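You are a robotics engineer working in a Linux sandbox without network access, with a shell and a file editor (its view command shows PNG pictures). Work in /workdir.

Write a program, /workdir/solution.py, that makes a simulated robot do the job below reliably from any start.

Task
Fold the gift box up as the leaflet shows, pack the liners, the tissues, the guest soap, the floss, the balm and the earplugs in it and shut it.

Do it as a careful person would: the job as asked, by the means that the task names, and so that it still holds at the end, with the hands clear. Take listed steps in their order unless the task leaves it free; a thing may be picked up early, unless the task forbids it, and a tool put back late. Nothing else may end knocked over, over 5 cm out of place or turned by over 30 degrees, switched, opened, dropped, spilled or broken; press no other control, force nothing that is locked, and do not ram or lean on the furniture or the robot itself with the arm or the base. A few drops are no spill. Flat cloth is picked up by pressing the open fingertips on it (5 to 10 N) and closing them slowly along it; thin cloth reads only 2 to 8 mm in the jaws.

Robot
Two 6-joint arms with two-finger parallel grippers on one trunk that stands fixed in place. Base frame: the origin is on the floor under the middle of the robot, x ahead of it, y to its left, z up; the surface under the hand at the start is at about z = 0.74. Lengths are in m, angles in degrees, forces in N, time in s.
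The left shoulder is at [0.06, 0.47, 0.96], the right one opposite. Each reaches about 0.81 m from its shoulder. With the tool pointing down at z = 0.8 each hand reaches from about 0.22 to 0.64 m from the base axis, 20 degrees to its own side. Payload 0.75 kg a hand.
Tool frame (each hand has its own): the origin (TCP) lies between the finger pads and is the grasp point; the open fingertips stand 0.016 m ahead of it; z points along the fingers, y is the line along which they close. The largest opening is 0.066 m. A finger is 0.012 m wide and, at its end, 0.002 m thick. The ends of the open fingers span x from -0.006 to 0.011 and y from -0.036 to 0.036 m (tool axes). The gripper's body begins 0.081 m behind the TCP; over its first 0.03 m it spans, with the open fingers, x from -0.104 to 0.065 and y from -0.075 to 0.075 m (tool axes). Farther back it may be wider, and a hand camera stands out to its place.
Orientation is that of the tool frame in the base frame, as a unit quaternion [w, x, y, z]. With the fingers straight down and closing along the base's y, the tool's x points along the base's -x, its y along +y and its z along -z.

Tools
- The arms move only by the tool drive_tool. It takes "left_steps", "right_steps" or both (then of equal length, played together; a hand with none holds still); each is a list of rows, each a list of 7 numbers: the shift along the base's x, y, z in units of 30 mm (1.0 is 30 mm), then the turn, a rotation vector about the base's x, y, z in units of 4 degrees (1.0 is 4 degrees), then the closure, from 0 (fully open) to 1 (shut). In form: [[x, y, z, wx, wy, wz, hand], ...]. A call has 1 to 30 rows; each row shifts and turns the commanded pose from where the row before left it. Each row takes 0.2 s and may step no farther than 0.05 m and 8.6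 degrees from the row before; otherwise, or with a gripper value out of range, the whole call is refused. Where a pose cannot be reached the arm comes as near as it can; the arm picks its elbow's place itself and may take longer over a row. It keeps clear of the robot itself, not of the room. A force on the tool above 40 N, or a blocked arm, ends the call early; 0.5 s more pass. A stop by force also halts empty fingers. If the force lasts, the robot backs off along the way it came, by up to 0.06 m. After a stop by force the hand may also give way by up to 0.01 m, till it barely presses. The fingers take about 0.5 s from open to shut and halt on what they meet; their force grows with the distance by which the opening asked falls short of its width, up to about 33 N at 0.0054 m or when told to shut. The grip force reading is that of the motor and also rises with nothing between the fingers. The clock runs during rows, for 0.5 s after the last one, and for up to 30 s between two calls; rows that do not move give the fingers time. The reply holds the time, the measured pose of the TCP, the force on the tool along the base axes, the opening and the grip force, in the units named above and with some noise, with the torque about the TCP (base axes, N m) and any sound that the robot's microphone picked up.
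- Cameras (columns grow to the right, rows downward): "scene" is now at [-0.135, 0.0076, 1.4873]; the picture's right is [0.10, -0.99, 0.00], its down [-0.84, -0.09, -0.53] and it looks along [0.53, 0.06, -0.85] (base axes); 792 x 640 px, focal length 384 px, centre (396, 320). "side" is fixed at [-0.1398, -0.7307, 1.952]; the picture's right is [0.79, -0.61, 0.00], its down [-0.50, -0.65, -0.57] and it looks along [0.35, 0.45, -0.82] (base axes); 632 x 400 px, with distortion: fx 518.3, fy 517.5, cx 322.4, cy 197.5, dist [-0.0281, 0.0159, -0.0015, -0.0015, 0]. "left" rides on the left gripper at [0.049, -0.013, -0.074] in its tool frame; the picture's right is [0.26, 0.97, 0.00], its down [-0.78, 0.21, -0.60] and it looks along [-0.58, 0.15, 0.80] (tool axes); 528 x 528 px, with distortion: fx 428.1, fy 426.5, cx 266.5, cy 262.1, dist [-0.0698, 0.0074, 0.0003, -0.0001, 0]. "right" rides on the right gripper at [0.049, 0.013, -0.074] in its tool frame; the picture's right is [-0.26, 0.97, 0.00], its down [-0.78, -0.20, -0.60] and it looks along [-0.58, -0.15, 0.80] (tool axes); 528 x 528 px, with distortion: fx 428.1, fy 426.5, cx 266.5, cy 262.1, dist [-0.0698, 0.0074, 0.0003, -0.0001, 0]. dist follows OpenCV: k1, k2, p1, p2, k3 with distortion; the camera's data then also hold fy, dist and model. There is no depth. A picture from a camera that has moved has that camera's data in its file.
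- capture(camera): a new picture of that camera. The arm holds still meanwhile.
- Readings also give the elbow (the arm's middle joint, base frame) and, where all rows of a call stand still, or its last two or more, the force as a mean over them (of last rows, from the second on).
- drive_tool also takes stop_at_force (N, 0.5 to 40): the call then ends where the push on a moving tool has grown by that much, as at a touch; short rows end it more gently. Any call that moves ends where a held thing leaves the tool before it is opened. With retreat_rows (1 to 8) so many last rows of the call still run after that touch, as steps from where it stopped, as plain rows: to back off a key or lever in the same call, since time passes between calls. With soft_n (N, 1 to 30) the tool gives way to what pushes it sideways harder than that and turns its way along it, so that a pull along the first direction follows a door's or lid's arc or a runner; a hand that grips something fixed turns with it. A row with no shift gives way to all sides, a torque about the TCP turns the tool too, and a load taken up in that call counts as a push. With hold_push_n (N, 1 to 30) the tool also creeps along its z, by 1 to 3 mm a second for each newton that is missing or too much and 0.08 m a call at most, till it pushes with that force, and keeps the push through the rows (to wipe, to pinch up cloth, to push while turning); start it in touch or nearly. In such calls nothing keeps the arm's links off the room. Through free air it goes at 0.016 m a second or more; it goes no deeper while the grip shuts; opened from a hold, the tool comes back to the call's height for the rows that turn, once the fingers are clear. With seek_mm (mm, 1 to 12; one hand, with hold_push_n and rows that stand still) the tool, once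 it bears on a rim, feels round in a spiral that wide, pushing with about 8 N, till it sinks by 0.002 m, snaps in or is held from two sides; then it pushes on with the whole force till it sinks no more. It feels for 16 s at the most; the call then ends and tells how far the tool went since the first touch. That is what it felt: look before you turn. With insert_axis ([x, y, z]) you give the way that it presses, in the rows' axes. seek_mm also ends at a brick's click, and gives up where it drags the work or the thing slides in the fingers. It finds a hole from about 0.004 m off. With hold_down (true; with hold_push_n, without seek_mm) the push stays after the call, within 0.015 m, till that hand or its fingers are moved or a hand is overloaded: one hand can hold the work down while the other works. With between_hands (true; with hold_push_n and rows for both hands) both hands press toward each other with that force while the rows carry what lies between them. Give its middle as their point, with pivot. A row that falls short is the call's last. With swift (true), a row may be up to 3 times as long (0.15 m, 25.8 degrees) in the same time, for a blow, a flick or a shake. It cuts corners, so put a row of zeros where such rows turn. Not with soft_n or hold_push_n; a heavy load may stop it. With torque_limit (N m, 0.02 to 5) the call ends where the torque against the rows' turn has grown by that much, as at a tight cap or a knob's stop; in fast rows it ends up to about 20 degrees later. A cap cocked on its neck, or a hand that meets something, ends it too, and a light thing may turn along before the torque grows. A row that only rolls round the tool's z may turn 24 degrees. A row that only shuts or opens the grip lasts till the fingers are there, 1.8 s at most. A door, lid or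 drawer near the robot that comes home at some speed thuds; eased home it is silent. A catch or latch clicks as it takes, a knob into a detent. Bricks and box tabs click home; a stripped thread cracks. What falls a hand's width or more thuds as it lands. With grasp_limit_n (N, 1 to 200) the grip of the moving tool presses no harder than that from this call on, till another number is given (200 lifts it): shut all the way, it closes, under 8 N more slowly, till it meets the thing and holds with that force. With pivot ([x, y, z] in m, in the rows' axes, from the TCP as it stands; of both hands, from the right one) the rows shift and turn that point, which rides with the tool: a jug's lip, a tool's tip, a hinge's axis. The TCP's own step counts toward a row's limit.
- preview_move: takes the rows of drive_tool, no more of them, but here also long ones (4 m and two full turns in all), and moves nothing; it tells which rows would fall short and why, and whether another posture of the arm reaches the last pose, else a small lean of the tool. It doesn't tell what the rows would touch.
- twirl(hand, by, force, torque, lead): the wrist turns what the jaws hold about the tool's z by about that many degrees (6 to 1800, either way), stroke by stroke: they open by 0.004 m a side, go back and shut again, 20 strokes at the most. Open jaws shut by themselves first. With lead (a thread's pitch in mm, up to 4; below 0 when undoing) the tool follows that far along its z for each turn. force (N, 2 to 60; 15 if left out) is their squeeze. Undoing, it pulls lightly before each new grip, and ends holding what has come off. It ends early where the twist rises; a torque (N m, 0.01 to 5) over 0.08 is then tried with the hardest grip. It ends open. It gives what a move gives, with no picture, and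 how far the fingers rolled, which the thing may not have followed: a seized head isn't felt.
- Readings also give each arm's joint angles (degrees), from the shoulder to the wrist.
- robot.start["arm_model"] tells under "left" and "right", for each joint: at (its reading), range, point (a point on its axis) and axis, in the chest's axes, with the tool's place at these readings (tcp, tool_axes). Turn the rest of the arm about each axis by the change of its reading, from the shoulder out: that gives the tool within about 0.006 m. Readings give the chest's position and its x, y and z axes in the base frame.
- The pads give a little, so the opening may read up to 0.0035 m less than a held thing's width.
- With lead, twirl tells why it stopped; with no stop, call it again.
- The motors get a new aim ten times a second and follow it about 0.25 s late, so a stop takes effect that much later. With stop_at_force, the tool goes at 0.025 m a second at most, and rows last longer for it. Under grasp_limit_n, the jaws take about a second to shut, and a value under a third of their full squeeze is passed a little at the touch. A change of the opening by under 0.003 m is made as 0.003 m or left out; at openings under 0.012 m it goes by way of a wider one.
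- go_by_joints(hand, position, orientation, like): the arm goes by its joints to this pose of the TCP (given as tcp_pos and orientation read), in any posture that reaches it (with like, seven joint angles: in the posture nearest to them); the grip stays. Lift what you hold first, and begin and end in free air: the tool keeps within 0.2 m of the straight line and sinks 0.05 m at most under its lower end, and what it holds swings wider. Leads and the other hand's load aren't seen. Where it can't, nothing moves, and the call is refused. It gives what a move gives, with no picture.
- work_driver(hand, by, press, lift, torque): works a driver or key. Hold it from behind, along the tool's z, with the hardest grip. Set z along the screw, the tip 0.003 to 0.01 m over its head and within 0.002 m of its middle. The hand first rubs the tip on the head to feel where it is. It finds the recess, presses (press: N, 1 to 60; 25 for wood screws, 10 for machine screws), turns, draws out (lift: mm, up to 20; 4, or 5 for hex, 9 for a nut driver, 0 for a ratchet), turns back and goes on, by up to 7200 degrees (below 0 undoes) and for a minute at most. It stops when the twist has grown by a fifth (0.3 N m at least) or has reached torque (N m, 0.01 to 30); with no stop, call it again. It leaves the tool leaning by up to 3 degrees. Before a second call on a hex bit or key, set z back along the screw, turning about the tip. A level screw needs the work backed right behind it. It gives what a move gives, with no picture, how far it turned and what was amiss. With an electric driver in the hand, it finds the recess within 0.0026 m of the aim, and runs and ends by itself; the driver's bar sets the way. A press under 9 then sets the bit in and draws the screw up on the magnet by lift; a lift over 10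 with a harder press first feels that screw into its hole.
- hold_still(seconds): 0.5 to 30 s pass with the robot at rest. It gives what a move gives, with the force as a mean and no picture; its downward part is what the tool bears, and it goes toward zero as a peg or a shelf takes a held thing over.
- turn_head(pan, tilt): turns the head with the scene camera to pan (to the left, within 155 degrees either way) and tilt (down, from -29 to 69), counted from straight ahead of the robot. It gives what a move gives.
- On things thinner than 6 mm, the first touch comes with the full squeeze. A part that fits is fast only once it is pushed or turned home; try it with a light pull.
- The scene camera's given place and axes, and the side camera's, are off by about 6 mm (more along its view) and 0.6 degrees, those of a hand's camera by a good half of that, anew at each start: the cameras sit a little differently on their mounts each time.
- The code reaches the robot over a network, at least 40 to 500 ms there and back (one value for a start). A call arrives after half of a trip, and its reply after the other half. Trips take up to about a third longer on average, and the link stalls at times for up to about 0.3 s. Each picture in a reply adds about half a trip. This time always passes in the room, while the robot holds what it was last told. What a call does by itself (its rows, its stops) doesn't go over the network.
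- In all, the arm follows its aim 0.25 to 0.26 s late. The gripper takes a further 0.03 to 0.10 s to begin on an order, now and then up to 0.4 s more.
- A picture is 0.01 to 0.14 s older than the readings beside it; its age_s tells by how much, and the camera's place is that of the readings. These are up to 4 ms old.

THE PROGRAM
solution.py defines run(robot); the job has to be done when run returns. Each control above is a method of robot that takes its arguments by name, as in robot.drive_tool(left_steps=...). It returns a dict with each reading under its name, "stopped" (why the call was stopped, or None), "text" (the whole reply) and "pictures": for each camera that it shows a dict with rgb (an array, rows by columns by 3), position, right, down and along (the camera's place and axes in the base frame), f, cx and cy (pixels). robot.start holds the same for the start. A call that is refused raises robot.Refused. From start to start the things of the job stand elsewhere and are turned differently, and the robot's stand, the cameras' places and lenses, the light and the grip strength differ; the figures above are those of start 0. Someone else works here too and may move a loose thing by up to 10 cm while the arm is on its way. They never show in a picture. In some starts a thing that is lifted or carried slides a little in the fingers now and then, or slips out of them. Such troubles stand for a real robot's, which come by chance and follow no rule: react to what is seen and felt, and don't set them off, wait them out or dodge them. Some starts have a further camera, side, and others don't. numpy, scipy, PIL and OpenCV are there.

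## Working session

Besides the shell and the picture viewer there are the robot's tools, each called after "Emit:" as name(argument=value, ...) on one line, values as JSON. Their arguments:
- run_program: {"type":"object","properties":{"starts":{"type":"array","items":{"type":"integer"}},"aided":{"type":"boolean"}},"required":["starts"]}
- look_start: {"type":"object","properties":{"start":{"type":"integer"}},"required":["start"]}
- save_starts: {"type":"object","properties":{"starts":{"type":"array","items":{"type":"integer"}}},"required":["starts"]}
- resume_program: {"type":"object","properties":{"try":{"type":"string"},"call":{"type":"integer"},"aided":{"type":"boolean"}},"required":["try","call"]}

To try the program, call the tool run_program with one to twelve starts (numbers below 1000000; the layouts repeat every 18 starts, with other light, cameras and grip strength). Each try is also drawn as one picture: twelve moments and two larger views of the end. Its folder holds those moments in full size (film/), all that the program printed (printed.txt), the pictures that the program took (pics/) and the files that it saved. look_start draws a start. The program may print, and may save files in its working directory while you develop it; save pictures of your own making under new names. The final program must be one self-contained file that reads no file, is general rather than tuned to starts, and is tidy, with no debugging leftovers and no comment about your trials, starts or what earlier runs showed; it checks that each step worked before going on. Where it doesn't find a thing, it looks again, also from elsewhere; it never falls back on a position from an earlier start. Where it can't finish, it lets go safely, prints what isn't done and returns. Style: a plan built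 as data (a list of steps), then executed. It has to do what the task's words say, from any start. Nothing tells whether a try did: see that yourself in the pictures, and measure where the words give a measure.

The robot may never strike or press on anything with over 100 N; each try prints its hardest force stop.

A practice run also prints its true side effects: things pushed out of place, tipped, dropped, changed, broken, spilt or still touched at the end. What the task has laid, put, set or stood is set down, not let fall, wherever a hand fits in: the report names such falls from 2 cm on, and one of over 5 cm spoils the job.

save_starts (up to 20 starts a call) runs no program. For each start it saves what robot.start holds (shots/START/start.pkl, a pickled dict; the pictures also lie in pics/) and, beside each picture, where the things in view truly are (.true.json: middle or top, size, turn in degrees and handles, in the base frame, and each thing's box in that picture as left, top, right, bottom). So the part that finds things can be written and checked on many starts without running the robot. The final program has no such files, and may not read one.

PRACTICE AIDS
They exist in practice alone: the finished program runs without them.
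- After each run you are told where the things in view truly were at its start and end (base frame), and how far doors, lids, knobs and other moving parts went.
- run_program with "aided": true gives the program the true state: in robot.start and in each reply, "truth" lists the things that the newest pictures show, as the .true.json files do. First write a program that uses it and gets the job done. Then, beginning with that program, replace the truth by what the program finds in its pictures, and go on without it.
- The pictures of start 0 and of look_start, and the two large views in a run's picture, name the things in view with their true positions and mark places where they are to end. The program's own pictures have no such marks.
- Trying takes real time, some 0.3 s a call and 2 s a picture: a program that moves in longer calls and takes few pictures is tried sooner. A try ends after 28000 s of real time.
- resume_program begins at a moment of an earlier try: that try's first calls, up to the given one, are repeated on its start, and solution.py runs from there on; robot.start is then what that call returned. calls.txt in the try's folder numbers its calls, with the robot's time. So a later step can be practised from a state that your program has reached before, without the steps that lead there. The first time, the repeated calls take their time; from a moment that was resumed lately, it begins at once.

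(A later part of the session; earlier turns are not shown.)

View /workdir/v/a.png

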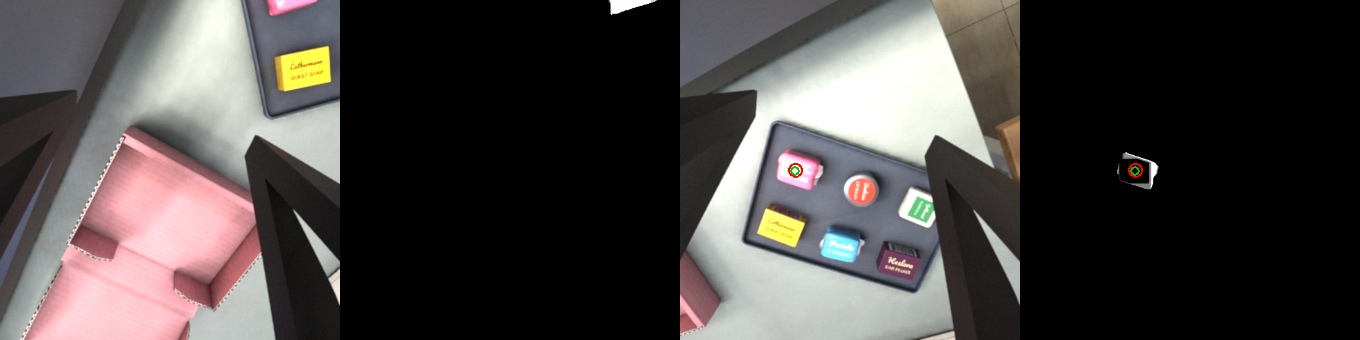

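```bash
cd /workdir; wc -l src/*.py; cat src/g_goods.py
```

```text
   111 src/a_geometry.py
   255 src/b_arms.py
   137 src/c_box.py
   224 src/d_sight.py
   212 src/dd_fit.py
   105 src/e_hands.py
   274 src/f_ways.py
   132 src/g_goods.py
   525 src/h_job.py
    63 src/i_plan.py
   166 src/x_dev.py
  2204 total

# ---------------------------------------------------------------- the goods
# A good's frame: origin in the middle of its foot, x along the width by which it is taken, y along its length.

class Good:
    """One of the goods: its size and its place in the box (mm), and the colour of its wrapping or else of its label."""

    def __init__(self, size, place, hues, saturation, brightness, label=0):
        self.size, self.place = np.array(size) * MM, np.array([*place, 3]) * MM
        self.hues, self.saturation, self.brightness, self.label = hues, saturation, brightness, label * MM
        self.top = TABLE + CARD + self.size[2]

    def likeness(self, picture, strictness):
        """How much each pixel looks like it, from 0 to 1."""
        hue, saturation, brightness = picture.colours
        like = (np.clip((np.ptp(self.hues) / 2 - np.abs(wrap(hue - np.mean(self.hues)))) / 5 + 0.5, 0, 1)
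                * np.clip(4 * (saturation / self.saturation / strictness - 1) + 0.5, 0, 1) * (self.brightness[0] < brightness) * (brightness < self.brightness[1]))
        lettering = int(0.022 * picture.focal[0] / (picture.pose.p[2] - TABLE)) | 1
        return cv2.morphologyEx(like.astype(np.float32), cv2.MORPH_CLOSE, np.ones((lettering, lettering)))

    def template(self, yaw, slant, half=50):
        """Its look from above in mm: for its coloured top, against what lies around its sides, which show at a slant."""
        extent = [self.label] * 2 if self.label else self.size[:2]
        top = np.array([[-1, -1], [1, -1], [1, 1], [-1, 1]]) * extent / MM / 2 @ rot_z(yaw)[:2, :2].T + half
        template = np.zeros((2 * half + 1,) * 2, np.float32)
        outline = cv2.convexHull(np.round(16 * np.vstack([top, top + (not self.label) * slant * self.size[2] / MM])).astype(np.int32))
        cv2.polylines(template, [outline], True, -1, 12, shift=4)
        cv2.fillConvexPoly(template, outline, 0.3, shift=4)
        cv2.fillConvexPoly(template, np.round(16 * top).astype(np.int32), 1, shift=4)
        return template / template[template > 0].sum()


GOODS = {'liners': Good((35, 46, 25), (54, -25), (-66, -13), 0.095, (1.05, 9)),
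         'tissues': Good((35, 46, 25), (0, -34), (-195, -145), 0.075, (0.75, 9)),
         'guest soap': Good((36, 50, 20), (-54, -36), (36, 72), 0.11, (0.6, 9)),
         'floss': Good((42, 42, 17), (0, 17), (115, 160), 0.06, (0.35, 9), label=27),
         'balm': Good((41, 41, 19), (54, 23), (-2, 16), 0.18, (0.6, 9), label=27),
         'earplugs': Good((34, 48, 24), (-54, 19), (-75, -15), 0.075, (0.1, 0.72))}
TRAY_SIZE = np.array([170, 250, 12]) * MM


def search_tray(pictures):
    def weigh(picture):
        hue, saturation, brightness = picture.colours
        slate = (brightness > 0.25) & (brightness < 0.7) & (np.abs(wrap(hue + 130)) < 45) & (saturation > 0.012)
        return np.where(slate, 1.0, np.where((brightness > 0.7) & (saturation < 0.05), -1.0, 0.0))

    mask = np.pad(np.ones(np.round(TRAY_SIZE[1::-1] / CELL).astype(int), np.uint8), 6)
    return search_shape(pictures, weigh, mask, -(np.array(mask.shape[::-1]) - 1) * CELL / 2, np.arange(-90, 90, 3.0))


def find_good(good, pictures, near=None):
    """A good's pose in the pictures, anywhere on the table or near a point, and how well they show it, up to 1.
    Its colour is judged leniently, for where it is washed out, and strictly, for where shaded card looks like it."""
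    views = [(picture, good.likeness(picture, strictness)) for picture in pictures for strictness in (1, 1.7)]
    spots = [] if near is None else [near[:2]]
    xs, ys, width = np.arange(0.12, 0.66, CELL), np.arange(-0.4, 0.55, CELL), int((good.label or good.size[0]) / CELL)
    for picture, like in views if near is None else ():
        plan = picture.from_above(like, xs, ys, good.top)
        _, score, _, (column, row) = cv2.minMaxLoc(cv2.blur(plan, (width,) * 2) - cv2.blur(plan, (3 * width,) * 2))
        if score > 0.25 and all(np.hypot(xs[column] - x, ys[row] - y) > 0.018 for x, y in spots):
            spots.append(np.array([xs[column], ys[row]]))
    return max((match_good(good, views, spot) for spot in spots), key=lambda found: found[1], default=(None, 0.0))


def match_good(good, views, spot):
    xs, ys = spot[:, None] + np.arange(-75, 76) * MM
    plans = [(picture.from_above(like, xs, ys, good.top), (picture.pose.p[:2] - spot) / (picture.pose.p[2] - TABLE)) for picture, like in views]
    plans = [(plan, slant) for plan, slant in plans if plan.any()] or plans
    best = (-np.inf, None, 0.0)
    for yaw in np.arange(0, 90 if good.label else 180, 2.5):
        scores = np.array([cv2.matchTemplate(plan, good.template(yaw, slant), cv2.TM_CCORR) for plan, slant in plans])
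        _, score, _, (column, row) = cv2.minMaxLoc(np.sum(np.maximum(scores, 0) ** 2, 0))
        if score > best[0]:
            best = (score, Pose((xs[column + 50], ys[row + 50], TABLE + CARD), rot_z(yaw)), scores[:, row, column].max())
    return best[1:]


def block_points(size, pitch=7 * MM):
    """Points all through a block that stands on its origin."""
    return np.stack(np.meshgrid(*[span(-size[i] / 2, size[i] / 2, pitch) for i in (0, 1)], span(0, size[2], pitch)), -1).reshape(-1, 3)


def lies_inside(box, pose):
    """Whether a good stands on the box's floor and leaves room for the wings and the flap."""
    x, y, _ = box.pose.inverse()(pose.p)
    return abs(x) < 0.078 and -0.06 < y < 0.037


def free_place(box, name, others):
    """A good's own place in the box or, where another has got into it, the nearest one with room for the fingers."""
    good = GOODS[name]
    taken = cKDTree(box.pose.inverse()(np.vstack([box.pose([1, 1, 0]), *others]))[:, :2])
    footprint = block_points((good.size + [0.018, 0, 0]) * [1, 1, 0])[:, :2]
    spots = [good.place] + [np.array([x, y, 3]) * MM for x in range(-60, 61, 5) for y in range(-35, 36, 5)]
    return box.pose @ Pose(max(spots, key=lambda spot: 50 * min(taken.query(footprint + spot[:2])[0].min(), 0.004) - np.linalg.norm(spot - good.place)))


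def good_grip(pose, lean, flip, gap):
    """The aim at which the fingers stand low on either side of a good, the wrist leaning along its length."""
    return fingertip_at(pose([0, -0.00012 * lean, 7 * MM]), hand_axes(flip * pose.R[:, 0], pose.R[:, 1] * lean), gap=gap)


def carrying_aims(arm, name, pose, place, obstacles, limit):
    """The grip on a good and the aim that sets it down, within reach and with the most room.
    The hand keeps short of a limit in x, which rises like a leaning board."""
    width, length, _ = GOODS[name].size
    obstacles = cKDTree(obstacles)

    def room(aim):
        if not arm.follows([aim, aim.backed(0.07), aim.shifted(UP * 0.075)]) or arm.slack(aim.pose) < 0.012:
            return -np.inf
        points = hand_points(aim)
        body = points[:len(GRIPPER_POINTS)]
        return min(obstacles.query(body, distance_upper_bound=0.03)[0].min() / 0.018,
                   obstacles.query(points[len(body):], distance_upper_bound=0.03)[0].min() / 0.008, deck_clearance(points) / 0.015,
                   (limit + 0.57 * (points[:, 2] - TABLE) - points[:, 0]).min() / 0.015 + 1, (body[:, 2].min() - TABLE) / 0.02, 1.0)

    best = (-np.inf, None)
    for flip, lean in itertools.product((1, -1), range(0, 41, 5)):
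        takes = [good_grip(pose @ Pose(R=rot_z(yaw)), lean, flip, min(width + spare, OPENING))
                 for yaw in range(0, 360, {'balm': 20, 'floss': 90}.get(name, 180)) for spare in (0.02, 0.012)]
        take = max(takes, key=lambda aim: room(aim) + 20 * aim.gap - 0.0005 * abs(arm.joints_for(aim.pose)[5]))
        for tilt in (0, 5, 10, 15):
            tipped = about(place([0, length / 2, 0]), place.R[:, 0], -tilt)
            put = Aim(tipped @ good_grip(place, lean, flip, 0).pose, width + 0.006)
            score = min(room(take), room(put)) - 0.012 * tilt - 0.003 * lean
            if score > best[0]:
                best = (score, (take, put))
    if best[0] < -0.1:
        raise Trouble(f'the {name} cannot be reached')
    return best[1]
```

```bash
cd /workdir; cat src/h_job.py
```

```text
# ------------------------------------------------------------------ the job

CLEAR = TABLE + 0.11        # a TCP this high passes over the walls
BRISK = {'step': 0.042, 'swing': 8.0}
TRIES = 3
LOCKED = {'front': 89.5, 'rim': 81, 'inner': 98, 'front ear+': 89.6, 'front ear-': 89.6}


class Job:
    """What is known of the things on the table, and the work on them."""

    def __init__(self, robot):
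        self.body = Body(robot)
        self.robot, self.left, self.right = robot, self.body.left, self.body.right
        self.box = self.tray = None
        self.scene_shows = False        # whether the scene camera makes out the card
        self.scene_error = Pose()       # its true pose in its given frame
        self.greys = {}                 # each camera's colour cast
        self.goods = {}                 # where they were just seen
        self.packed = set()
        self.taken_at = None            # the grip on the good that is being carried
        self.lid_pressed = False
        self.attempt = 0                # how often the step in hand has been tried before

    @property
    def locked(self):
        return self.body.clicks >= 2 and self.box.folds['front'] > 83

    # ---- looking

    def picture(self, arm=None):
        """A picture of a hand's camera, or else of the scene camera, with the camera's true pose."""
        name = arm.name if arm else 'scene'
        picture = Picture(self.robot.capture(camera=name)['pictures'][name], self.greys.get(name, (1, 1, 1)))
        if arm:
            picture.arm, picture.joints = arm, arm.refined(arm.joints, picture.given @ arm.drawn_mount.inverse())
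        picture.pose = picture.believed = arm.true_pose(picture.joints) @ arm.mount() if arm else picture.given @ self.scene_error
        return picture

    def view(self, arm, target, heading, distance=0.36):
        aim = viewing_aim(arm, target, heading, distance, 15)
        self.move({arm: arm.way_to(aim, CLEAR) + [aim]}, **BRISK)
        return self.picture(arm)

    def overview(self):
        """The scene camera's picture, in a list that is empty where that camera is too dazzled to show the card."""
        return [self.picture()] if self.scene_shows else []

    def glance(self, search, least):
        """Turns the head till a search finds its thing. Gives the thing's pose, or None."""
        for pan, tilt in ((-5, 55), (-25, 55), (15, 50)):
            self.body.take(self.robot.turn_head(pan=pan, tilt=tilt))
            pose, match = search([self.picture()])
            if match > least:
                return pose
        return None

    def sweep(self, arm, search, thing):
        """Searches an arm's side of the table with its own camera. Gives the thing's pose."""
        start = arm.aim
        pose, match = search([self.view(arm, np.array([0.38, y * arm.side, TABLE]), -40 * arm.side, 0.45) for y in (0.34, 0.22, 0.1, -0.02)])
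        self.move({arm: arm.way_to(start, CLEAR) + [start]}, **BRISK)
        if match < 0.45:
            raise Trouble(f'the {thing} is not to be seen')
        return pose

    def survey(self):
        """Finds the flat box, and learns from views of it how the arms and the cameras truly stand."""
        arms, views, fingers = [self.right, self.left], [], {}
        parks = {arm: Pose((0.33, 0.42 * arm.side, 1.02), DOWN) for arm in arms}
        for arm in arms:
            self.body.send_to(arm, parks[arm])
        first = self.glance(search_blank, 0.75)
        blank = first or self.sweep(self.right, search_blank, 'flat box')
        for arm in arms:
            own = []
            for aim in itertools.islice(survey_aims(arm, blank, own), 14):
                self.move({arm: arm.way_to(aim, TABLE) + [aim] * 2})
                picture = self.picture(arm)
                matches, miss = match_flat(picture, blank, (60, 45, 30, 20, 12, 6, 3, 2)[4 * (len(own) > 1):])
                if miss < 0.4:
                    own.append(picture)
                    views.append((picture, matches))
                    blank = calibrate(arms, views, blank, fingers)
            self.move({arm: arm.way_to(Aim(parks[arm], OPENING), CLEAR)})
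            if len(own) < 5:
                raise Trouble(f'the {arm.name} camera does not make out the box')
            fingers[arm] = (own[0], match_fingers(arm, own))
            self.greys[arm.name] = np.median([picture.table_colour(blank) for picture in own], 0)
        blank = calibrate(arms, views, blank, fingers)
        if first:
            last = self.glance(search_blank, 0.6)
            if not last or max(np.divide(first.gap(last), (0.009, 4))) > 1:
                raise Trouble('the box was moved')
            scene = self.picture()
            self.scene_shows = match_flat(scene, blank, (9, 6, 3, 2))[1] < 0.5
            self.scene_error, self.greys['scene'] = scene.given.inverse() @ scene.pose, scene.table_colour(blank)
        self.tray = (self.scene_shows and self.glance(search_tray, 0.45)) or self.sweep(self.left, search_tray, 'tray')
        self.box = Box(blank)

    def see(self, expected=None):
        """Lifts the hands off and looks at the box from its front and its back, if need be again from farther off.
        expected has, for each crease that was worked on, its least, likeliest and greatest angle."""
        self.lift(self.left, self.right)
        self.goods, open_lid = {}, 15 < self.box.folds['back'] < 75
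        for swing, distance in ((0, 0.36), (15, 0.45)):
            ways = {}
            for arm, heading in ((self.left, -68 - swing), (self.right, 112 - swing)):
                target = self.box.pose([0, -0.12, 0.05] if open_lid and arm is self.right else [0, 0.01, 0.02])
                ways[arm] = arm.way_to(viewing_aim(arm, target, heading, distance), self.height(arm))
            ways[self.left][:0] = [self.left.aim] * (len(ways[self.right]) - 1)     # it waits till the right hand has left
            self.move({arm: way + way[-1:] for arm, way in ways.items()}, **BRISK)
            scene = self.overview()
            fit = self.make_out(scene + [self.picture(self.left), self.picture(self.right)], expected or {})
            if fit.share > 0.7:
                self.box = fit.box
                if scene:
                    self.follow_tray(scene)
                return
        raise Trouble('the box is not to be made out')

    def make_out(self, pictures, expected):
        return make_out(self.box.changed(LOCKED) if self.locked else self.box, pictures, expected, LOCKED if self.locked else ())

    def follow_tray(self, pictures):
        tray, match = search_tray(pictures)
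        if match > 0.55 and (tray.gap(self.tray)[0] > 0.012 or abs(wrap(yaw_of(tray) - yaw_of(self.tray), 180)) > 7):
            self.tray = tray

    def find_goods(self, wanted):
        """Finds the goods, wherever they have got to, looking from a further place if the wanted one does not show."""
        views = [self.view(self.left, self.box.pose.p, -60)]
        for target, heading in ((self.tray.p, -25), ((self.tray.p + self.box.pose.p) / 2, -40)):
            views.append(self.view(self.left, target, heading))
            scene = self.overview()
            found = {name: find_good(good, scene + views) for name, good in GOODS.items()}
            fit = fit_box(self.box, scene or views[:1], {})
            if fit.share < 0.65:
                self.see()
            elif fit.box.pose.gap(self.box.pose)[0] > 2 * MM or fit.box.pose.gap(self.box.pose)[1] > 1:
                self.box = Box(fit.box.pose, self.box.folds)
            self.follow_tray(scene or views)
            self.goods = {name: pose for name, (pose, match) in found.items() if match > 0.42}
            self.packed = self.packed - set(self.goods) | {name for name, pose in self.goods.items() if lies_inside(self.box, pose)}
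            if wanted in self.goods:
                return
        raise Trouble(f'the {wanted} is not to be seen')

    def moved_since(self, name):
        """From close by: the slight motion that takes a good from where it was seen to where it lies."""
        seen = self.goods[name]
        pose, match = find_good(GOODS[name], [self.picture(self.left)], seen.p)
        twist = 0 if name == 'balm' else wrap(yaw_of(pose) - yaw_of(seen), 90 if name == 'floss' else 180)
        if match > 0.55 and seen.gap(pose)[0] < 0.012 and abs(twist) < 15:
            return about(seen.p, UP, twist).shifted(pose.p - seen.p)
        return None

    # ---- moving

    def move(self, ways, **options):
        self.body.move(ways, **options)

    @staticmethod
    def check_followed(arm, limit, trouble):
        if np.linalg.norm(arm.pose.p - arm.aim.pose.p) > limit:
            raise Trouble(trouble)

    def other(self, arm):
        return self.left if arm is self.right else self.right

    def height(self, arm):
        """How high a TCP has to be to pass over the box. Only the right hand goes beyond its back wall."""
        points = self.box.raised_points()
        if arm is self.left:
            points = points[points[:, 1] > self.box.pose.p[1] - 0.11]
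        return max(CLEAR, points[:, 2].max(initial=0) + 0.045)

    def lift(self, *arms):
        """Takes hands straight up, clear of the box, and makes sure where they are told to be."""
        ways = {}
        for arm in arms:
            aim = arm.aim.pushing((0, 0, 0))
            if aim.pose.p[2] < self.height(arm) - 0.005:
                ways[arm] = [(aim.shifted(UP * 0.01), 0.005), aim.shifted(UP * max(0.011, self.height(arm) - aim.pose.p[2]))]
        if ways:
            self.move(ways)
        for arm in arms:
            if not arm.sure:
                with contextlib.suppress(self.robot.Refused):
                    self.body.send_to(arm, arm.forward(arm.joints).shifted(UP * 0.015))

    def aside(self, arm):
        self.move({arm: arm.way_to(Aim(Pose((0.33, self.box.pose.p[1] + 0.44 * arm.side, TABLE + 0.2), DOWN), 0.04), self.height(arm))}, **BRISK)

    def press(self, arm, aim, force, height=CLEAR):
        self.move({arm: arm.way_to(aim, height) + [(aim.shifted(UP * 0.01), 0.02), (aim, 0.004), aim.shifted(-UP * MM).pushing(-UP * force)]}, **BRISK)

    def hold(self, arm, spots, way, boxes=(), force=18):
        """Presses the box down at one of the spots, out of the way that the other hand will go."""
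        card = np.vstack([box.raised_points() for box in (self.box, *boxes)])
        self.press(arm, holding_aim(arm, [(self.box.pose([x * MM, y * MM, CARD]), gap * MM) for x, y, gap in spots], way, card), force)

    def pinch(self, arm, grip, force=0.0):
        """Closes the fingers on a wall and bears down on it."""
        shut = grip.opened(0)
        self.move({arm: arm.way_to(grip, self.height(arm)) + [(grip, 0.015)] + [shut] * 4 + [shut.pushing(-UP * force)]}, grasp_limit_n=200, **BRISK)

    def unpinch(self, arm, gap=0.032):
        aim = arm.aim.pushing((0, 0, 0))
        self.move({arm: [aim] + [aim.opened(gap)] * 3 + [aim.opened(gap).shifted(UP * 0.05)]})

    def against(self, worker, way, **options):
        """Moves one hand while the other, which holds the box, pushes against it."""
        holder = self.other(worker)
        rest = holder.aim.pushing(holder.aim.push * UP)
        counter = [rest.pushing(rest.push - 0.7 * aim_of(leg).push * [1, 1, 0]) for leg in way]
        self.move({worker: way, holder: counter}, **options)

    def approach(self, arm, way, height=None):
        self.move({arm: arm.way_to(aim_of(way[0]), height or self.height(arm))}, **BRISK)

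    def work(self, arm, way, height=CLEAR, **options):
        self.approach(arm, way, height)
        self.against(arm, way, **options)

    def bring(self, x, y, yaw=0, upright=0):
        """Slides the box over the table to where the next fold is within reach, unless it is there.
        Taking it by a side also straightens that side, which is done for each that leans at less than upright."""
        goal = on_table(x, y, yaw)
        for attempt in range(TRIES + 2):
            distance, angle = self.box.pose.gap(goal)
            standing = {s: self.box.folds['side' + SIGN[s]] - 2 * s for s in SIGN
                        if self.box.folds['side' + SIGN[s]] > 60 and self.box.pose([s * HALF_WIDTH, 0, 0])[0] > DECK_FRONT + 0.065}
            leaning = attempt < 2 and min(standing.values(), default=90) < upright
            if distance < 0.011 + 0.002 * attempt and angle < 4 + attempt and not leaning:
                return
            if attempt > TRIES:
                raise Trouble('the box does not slide')
            if standing:
                self.carry(goal, min(standing, key=standing.get))
            else:
                self.drag(goal)
            self.see()

    def drag(self, goal):
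        """Turns and slides the flat box with a fingertip on each end."""
        ways = {}
        for arm, along in ((self.left, 0.15), (self.right, -0.17)):
            spot = rot_z(np.clip(-yaw_of(self.box.pose) / 2, -25, 25)) @ [0, along, CARD]
            start, end = self.box.pose(spot), goal(spot)
            R = reaching_axes(arm, max(start, end, key=lambda point: np.linalg.norm(point - arm.shoulder)), 6)
            self.press(arm, fingertip_at(start, R), 8)
            heading = unit(end - start)
            force = 12 - 4 * heading @ unit((start - arm.shoulder) * [1, 1, 0])     # an arm that draws in bears down less
            ways[arm] = [fingertip_at(self.box.pose.toward(goal, share)(spot) - UP * MM, R, push=min(60 * share, 7) * heading - force * UP)
                         for share in (0.05, 0.1, 0.4, 0.7, 1.0, 1.0)]
        self.move(ways, step=0.01)
        self.box = Box(goal, self.box.folds)

    def carry(self, goal, s):
        """Slides the box by one of its sides or, where its lid is in the way, by the front wall."""
        arm = self.left if self.box.slope > 50 else self.right
        self.aside(self.other(arm))
        self.pinch(arm, front_grip(self.box) if arm is self.left else side_grip(self.box, arm, s, 0, -10))
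        self.move({arm: [Aim(goal @ self.box.pose.inverse() @ arm.aim.pose, 0, unit(goal.p - self.box.pose.p))] * 2}, step=0.012)
        self.unpinch(arm, arm.gap + 0.016)
        self.box = Box(goal, self.box.folds)

    def beside_tray(self, room, nearest):
        """The y of a box that has so much room toward the tray."""
        return min(nearest, self.tray(block_points(TRAY_SIZE, 1))[:, 1].min() - room)

    # ---- folding

    def pry_side(self):
        self.bring(0.329, -0.23)
        arm, across = self.right, self.box.pose.R[:, 0]
        touch, flick = pry_ways(self.box, 12 + 2 * self.attempt)
        self.hold(self.left, [(-10, 62, 60), (-40, 102, 60)], touch + flick)
        self.work(arm, touch)
        for way in (flick[:2], flick):
            miss = across * (across @ (arm.pose.p - flick[0].pose.p))
            self.against(arm, [aim.shifted(miss) for aim in way])
        self.see({'side+': (0, 12, 40)})

    def fold_side(self, s):
        self.bring(0.372 - 0.043 * s, -0.23)
        way = side_way(self.box, s)
        self.hold(self.left, [(-s * 40, 102, 60), (-s * 55, 158, 60)], way)
        self.work(self.right, way)
        splayed = (-45, -20 - 8 * s, 5)     # the floor bends the ears outward
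        self.see({'side' + SIGN[s]: (0, 90, 102), 'front ear' + SIGN[s]: splayed, 'back ear' + SIGN[s]: splayed})

    def fold_ear(self, end, s):
        self.bring(0.373 - 0.008 * s, -0.222)
        name = end + ' ear' + SIGN[s]
        fold = ear_way(self.box, self.right, end, s) if self.box.folds[name] < 58 else []
        squeeze = squeeze_way(self.box, end, s)
        self.hold(self.left, [(0, 55, 60), (-s * 30, 102, 60)] if end == 'back' else [(-s * 55, 158, 60), (-s * 72, 165, 35)], fold + squeeze)
        if fold:
            self.work(self.right, fold)
        self.work(self.right, squeeze, TABLE + 0.08, grasp_limit_n=15)
        self.see({name: (-40, 88, 125), 'side' + SIGN[s]: (55, 83, 97)})

    def tip_against(self, name, spots, grip, peak):
        """Bends a flat panel up by holding it down and tipping the rest of the box."""
        crease = Crease(self.box, name)
        up, down = tilt_ways(self.box, name, grip, peak)
        boxes = [Box(about(crease.origin, crease.axis, -angle) @ self.box.pose, {**self.box.folds, name: angle}) for angle in span(0, peak, 22)]
        self.hold(self.left, spots, up, boxes)
        self.work(self.right, up, grasp_limit_n=200)
        self.lift(self.left)
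        self.aside(self.left)
        self.move({self.right: down})
        self.see({name: (0, 0.45 * peak, 45), 'side+': (70, 86, 95)})

    def raise_side(self):
        self.bring(0.415, -0.23)
        self.tip_against('side-', [(-130, 45, 30), (-130, 100, 20)], side_grip(self.box, self.right, 1, -0.02, -10), 44)

    def raise_front(self):
        self.bring(0.365, -0.225)
        self.tip_against('front', [(0, 106, 24)], side_grip(self.box, self.right, 1, -0.01, -45), 64)

    def curl_top(self):
        way = curl_way(self.box)
        self.aside(self.left)
        self.approach(self.right, way)
        self.move({self.right: way})
        self.see({'front': (5, 20, 45), 'rim': (0, 56, 85)})

    def hold_for_lock(self, force):
        self.bring(0.33, max(self.beside_tray(0.145, -0.137), -0.156), -10, upright=83)
        pose = self.box.pose
        self.press(self.right, fingertip_at(pose([0, -0.045, CARD]), hand_axes(pose.R[:, 0], -pose.R[:, 1] * 28), gap=0.04), force)

    def double_front(self):
        self.hold_for_lock(14)
        left, right, self.body.clicks = self.left, self.right, 0
        lean, up, down = lock_ways(self.box)
        self.work(left, lean, self.height(left))
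        self.check_followed(left, 0.009, 'the wall top catches on a finger')
        rest = right.aim.pushing(right.aim.push * UP)
        self.move({left: up + down, right: [rest] * len(up) + [rest.pushing(-UP * force) for force in (11, 7, 3)]}, grasp_limit_n=8)
        if left.gap < 0.0385:       # wider, it has the inner wall edge on
            self.squeeze_walls()
        self.leave_walls()

    def press_tabs(self):
        self.hold_for_lock(3)
        wide = astride_aim(self.box, 0.044).shifted(self.box.pose.R[:, 1] * 0.009)
        self.move({self.left: self.left.way_to(wide, self.height(self.left)) + [(wide, 0.01)] + [astride_aim(self.box, 0.026)] * 3})
        self.squeeze_walls()
        self.leave_walls()

    def squeeze_walls(self):
        """Works the inner wall's tabs over the floor to their slots. The pads cling to the card, so it goes by stages:
        rolling one way, the hand lifts the tabs along; rolling back, it pushes them home."""
        arm = self.left
        for stage in range(9):
            gap = arm.gap
            rolls = np.linspace(0 if gap > 0.0095 else 4, 8 if gap > 0.02 else 4, 5)
            if stage:
                self.move({arm: [arm.aim.opened(gap + 0.003)] * 2 + [astride_aim(self.box, gap + 0.003, rolls[0])] * 2})
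            if self.body.clicks >= 2:
                return
            self.move({arm: [astride_aim(self.box, max(gap - 0.003 * k, 0.009), roll).opened(0) for k, roll in enumerate(rolls)]}, grasp_limit_n=200)
            if arm.gap < 0.0095:
                self.move({arm: [astride_aim(self.box, 0.009, roll).opened(0) for roll in (0, 0, 0, -4, -4, -4, -4)]})

    def leave_walls(self):
        arm = self.left
        loose = arm.aim.opened(arm.gap + 0.008)
        self.move({arm: [loose] * 4 + [loose.opened(arm.gap + 0.02), loose.opened(arm.gap + 0.02).shifted(UP * 0.07)]}, grasp_limit_n=200)
        self.see({'front': (10, 90, 95), 'rim': (40, 82, 110), 'inner': (0, 97, 115), 'side+': (70, 90, 95), 'side-': (70, 90, 95)})

    def bring_for_lid(self):
        self.bring(0.397, self.beside_tray(0.113, -0.13))

    def raise_back(self):
        self.bring_for_lid()
        left, right = self.left, self.right
        tip, take, held, swing = raise_ways(self.box, side_grip(self.box, left, -1, -0.02, 30))
        self.move({left: left.way_to(aim_of(tip[0]), CLEAR) + tip, right: right.way_to(take[0], CLEAR)}, grasp_limit_n=200)
        self.take_card(take)
        self.move({left: held, right: swing})
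        self.move({left: [left.aim.pushing(-UP * 8 - self.box.pose.R[:, 0] * 4)] * 2})
        self.unpinch(left)
        self.see({'back': (0, 30, 55), 'lid': (-5, 10, 30)})

    def take_card(self, way):
        self.move({self.right: way}, grasp_limit_n=200)
        if self.right.gap < 0.8 * MM:
            raise Trouble('the card is not between the fingers')

    def fold_wing(self, s):
        self.bring_for_lid()
        name, slope = 'wing' + SIGN[s], np.clip(self.box.slope, 29, 36)
        standing = self.box.folds[name] > 58
        take, roll = ([], []) if standing else wing_ways(self.box, s, slope)
        enter, squeeze = wing_squeeze_ways(self.box if standing else self.box.sloped(slope).changed({name: 68}), s)
        self.hold(self.left, [(0, -20, 60), (0, 10, 60)], take + roll + enter + squeeze, force=25)
        if not standing:
            self.approach(self.right, take)
            self.take_card(take)
            self.move({self.right: roll})
        self.move({self.right: self.right.way_to(enter[0], self.height(self.right) if standing else TABLE) + enter}, **BRISK)
        self.against(self.right, squeeze)
        self.see({name: (0, 93, 112), 'back': (5, 26, 45), 'lid': (-5, 8, 25)})

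    def fold_flap(self):
        self.bring_for_lid()
        take, swing = flap_ways(self.box)
        self.pinch(self.left, side_grip(self.box, self.left, -1, 0.005, 35), 8)
        self.approach(self.right, take)
        self.take_card(take)
        self.move({self.right: swing})
        self.unpinch(self.left)
        self.see({'flap': (-20, 70, 95), 'back': (0, 18, 40), 'lid': (-5, 6, 25)})

    # ---- packing

    def bring_for_packing(self):
        self.bring(0.325, self.beside_tray(0.1, -0.11))

    def pack(self, name):
        arm = self.left
        self.bring_for_packing()
        if name not in self.goods:
            self.aside(self.right)
            self.find_goods(name)
        if name in self.packed:
            return
        take, put = self.go_over(name)
        shut = take.opened(0)
        self.move({arm: [take.backed(0.05), take.backed(0.035), (take, 0.012), take] + [shut] * 6}, grasp_limit_n=18)
        self.taken_at = take
        self.check_grip(name)
        self.move({arm: [(shut.shifted(UP * 0.02), 0.01)] + arm.way_to(put.opened(0), TABLE + 0.095)})
        self.check_grip(name)
        self.set_down(put)
        self.find_goods(name)

    def go_over(self, name):
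        """Brings the left hand over a good, following it if it is moved. Gives the aims that take it and set it down."""
        arm, seen = self.left, None
        for _ in range(TRIES):
            others = [pose(block_points(GOODS[other].size)) for other, pose in self.goods.items() if other != name]
            limit = max(0.52, self.tray(block_points(TRAY_SIZE, 1))[:, 0].max() + 0.02)
            take, put = carrying_aims(arm, name, self.goods[name], free_place(self.box, name, others), np.vstack([self.box.raised_points(), *others]), limit)
            hover = take.backed(0.06).opened(OPENING)
            self.move({arm: arm.way_to(hover, hover.pose.p[2] + 0.02) + [hover] * 2})
            motion = self.moved_since(name)
            if motion:
                return Aim(motion @ take.pose, take.gap), put
            if seen and seen.gap(self.goods[name])[0] < 0.005:      # it has twice been found there
                return take, put
            seen = self.goods[name]
            self.find_goods(name)
        raise Trouble(f'the {name} does not stay where it is seen')

    def check_grip(self, name):
        if not -0.008 < self.left.gap - GOODS[name].size[0] < 0.005:
            raise Trouble(f'the {name} is not squarely in the fingers')

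    def set_down(self, aim):
        arm = self.left
        shut, loose = aim.opened(0), aim.opened(min(arm.gap + 0.008, OPENING))
        self.move({arm: [(shut.shifted(UP * 0.01), 0.015), (shut.pushing(-UP * 2), 0.005), shut.pushing(-UP * 2)]})
        self.taken_at = None
        self.move({arm: [loose] * 4 + [(loose.backed(0.03), 0.01), loose.backed(0.07)]}, grasp_limit_n=200)

    def shut(self):
        if self.goods:
            self.see()
        self.bring_for_packing()
        left, right, grip = self.left, self.right, front_grip(self.box)
        self.pinch(left, grip, 6)
        lift, pinch, lower, free, press = shut_ways(self.box)
        self.approach(right, lift)
        self.move({right: lift})
        self.move({right: pinch})
        forward = self.box.pose.R[:, 1]
        self.move({left: [grip.opened(0)] + [grip] * 3 + [grip.shifted(UP * 0.04 + forward * 0.005), grip.shifted(UP * 0.08 + forward * 0.28)]})
        for way in lower:
            self.move({right: way})
            self.check_followed(right, 0.014, 'the lid catches on the walls')
        self.move({right: free})
        self.move({right: press})
        self.see({'back': (10, 89, 95), 'lid': (0, 90, 98), 'flap': (30, 88, 100), 'wing+': (0, 90, 100), 'wing-': (0, 90, 100)})

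    def press_lid(self):
        pose = self.box.pose
        self.press(self.left, fingertip_at(pose([0, 0.045, 0.054]), hand_axes(pose.R[:, 0], -pose.R[:, 0] * 20), gap=0.05), 6 + 3 * self.attempt)
        self.lid_pressed = True
        self.see({'back': (10, 89, 95), 'lid': (0, 90, 98)})

    def let_go(self):
        """Sets a carried good down where it was taken, opens the hands and draws them back."""
        for arm in self.body.arms.values():
            self.body.start_afresh(arm)
        if self.taken_at and self.left.gap > 0.012:
            take, self.taken_at = self.taken_at, None
            self.move({self.left: self.left.way_to(take.opened(0), TABLE + 0.095)})
            self.set_down(take)
        self.taken_at = None
        for arm in self.body.arms.values():
            if self.box and arm.aim.pose.p[2] < self.height(arm):
                loose = arm.aim.opened(min(arm.gap + 0.02, OPENING))
                self.move({arm: [loose] * 3 + [(loose.backed(0.05), 0.01)]}, grasp_limit_n=200)
        if self.box:
            self.lift(self.left, self.right)
            self.move({arm: [arm.aim.shifted([0, 0.06 * arm.side, 0.02])] for arm in self.body.arms.values()})

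    def recover(self):
        """After a mishap: lets go and looks at everything afresh. Tells whether the work can go on."""
        for _ in range(TRIES):
            with contextlib.suppress(Trouble, self.robot.Refused):
                self.let_go()
                if self.box:
                    self.see({name: (min(angle, 0) - 20, angle, 125) for name, angle in self.box.folds.items()
                              if name != 'floor' and not (self.locked and name in LOCKED)})
                return True
        return False
```

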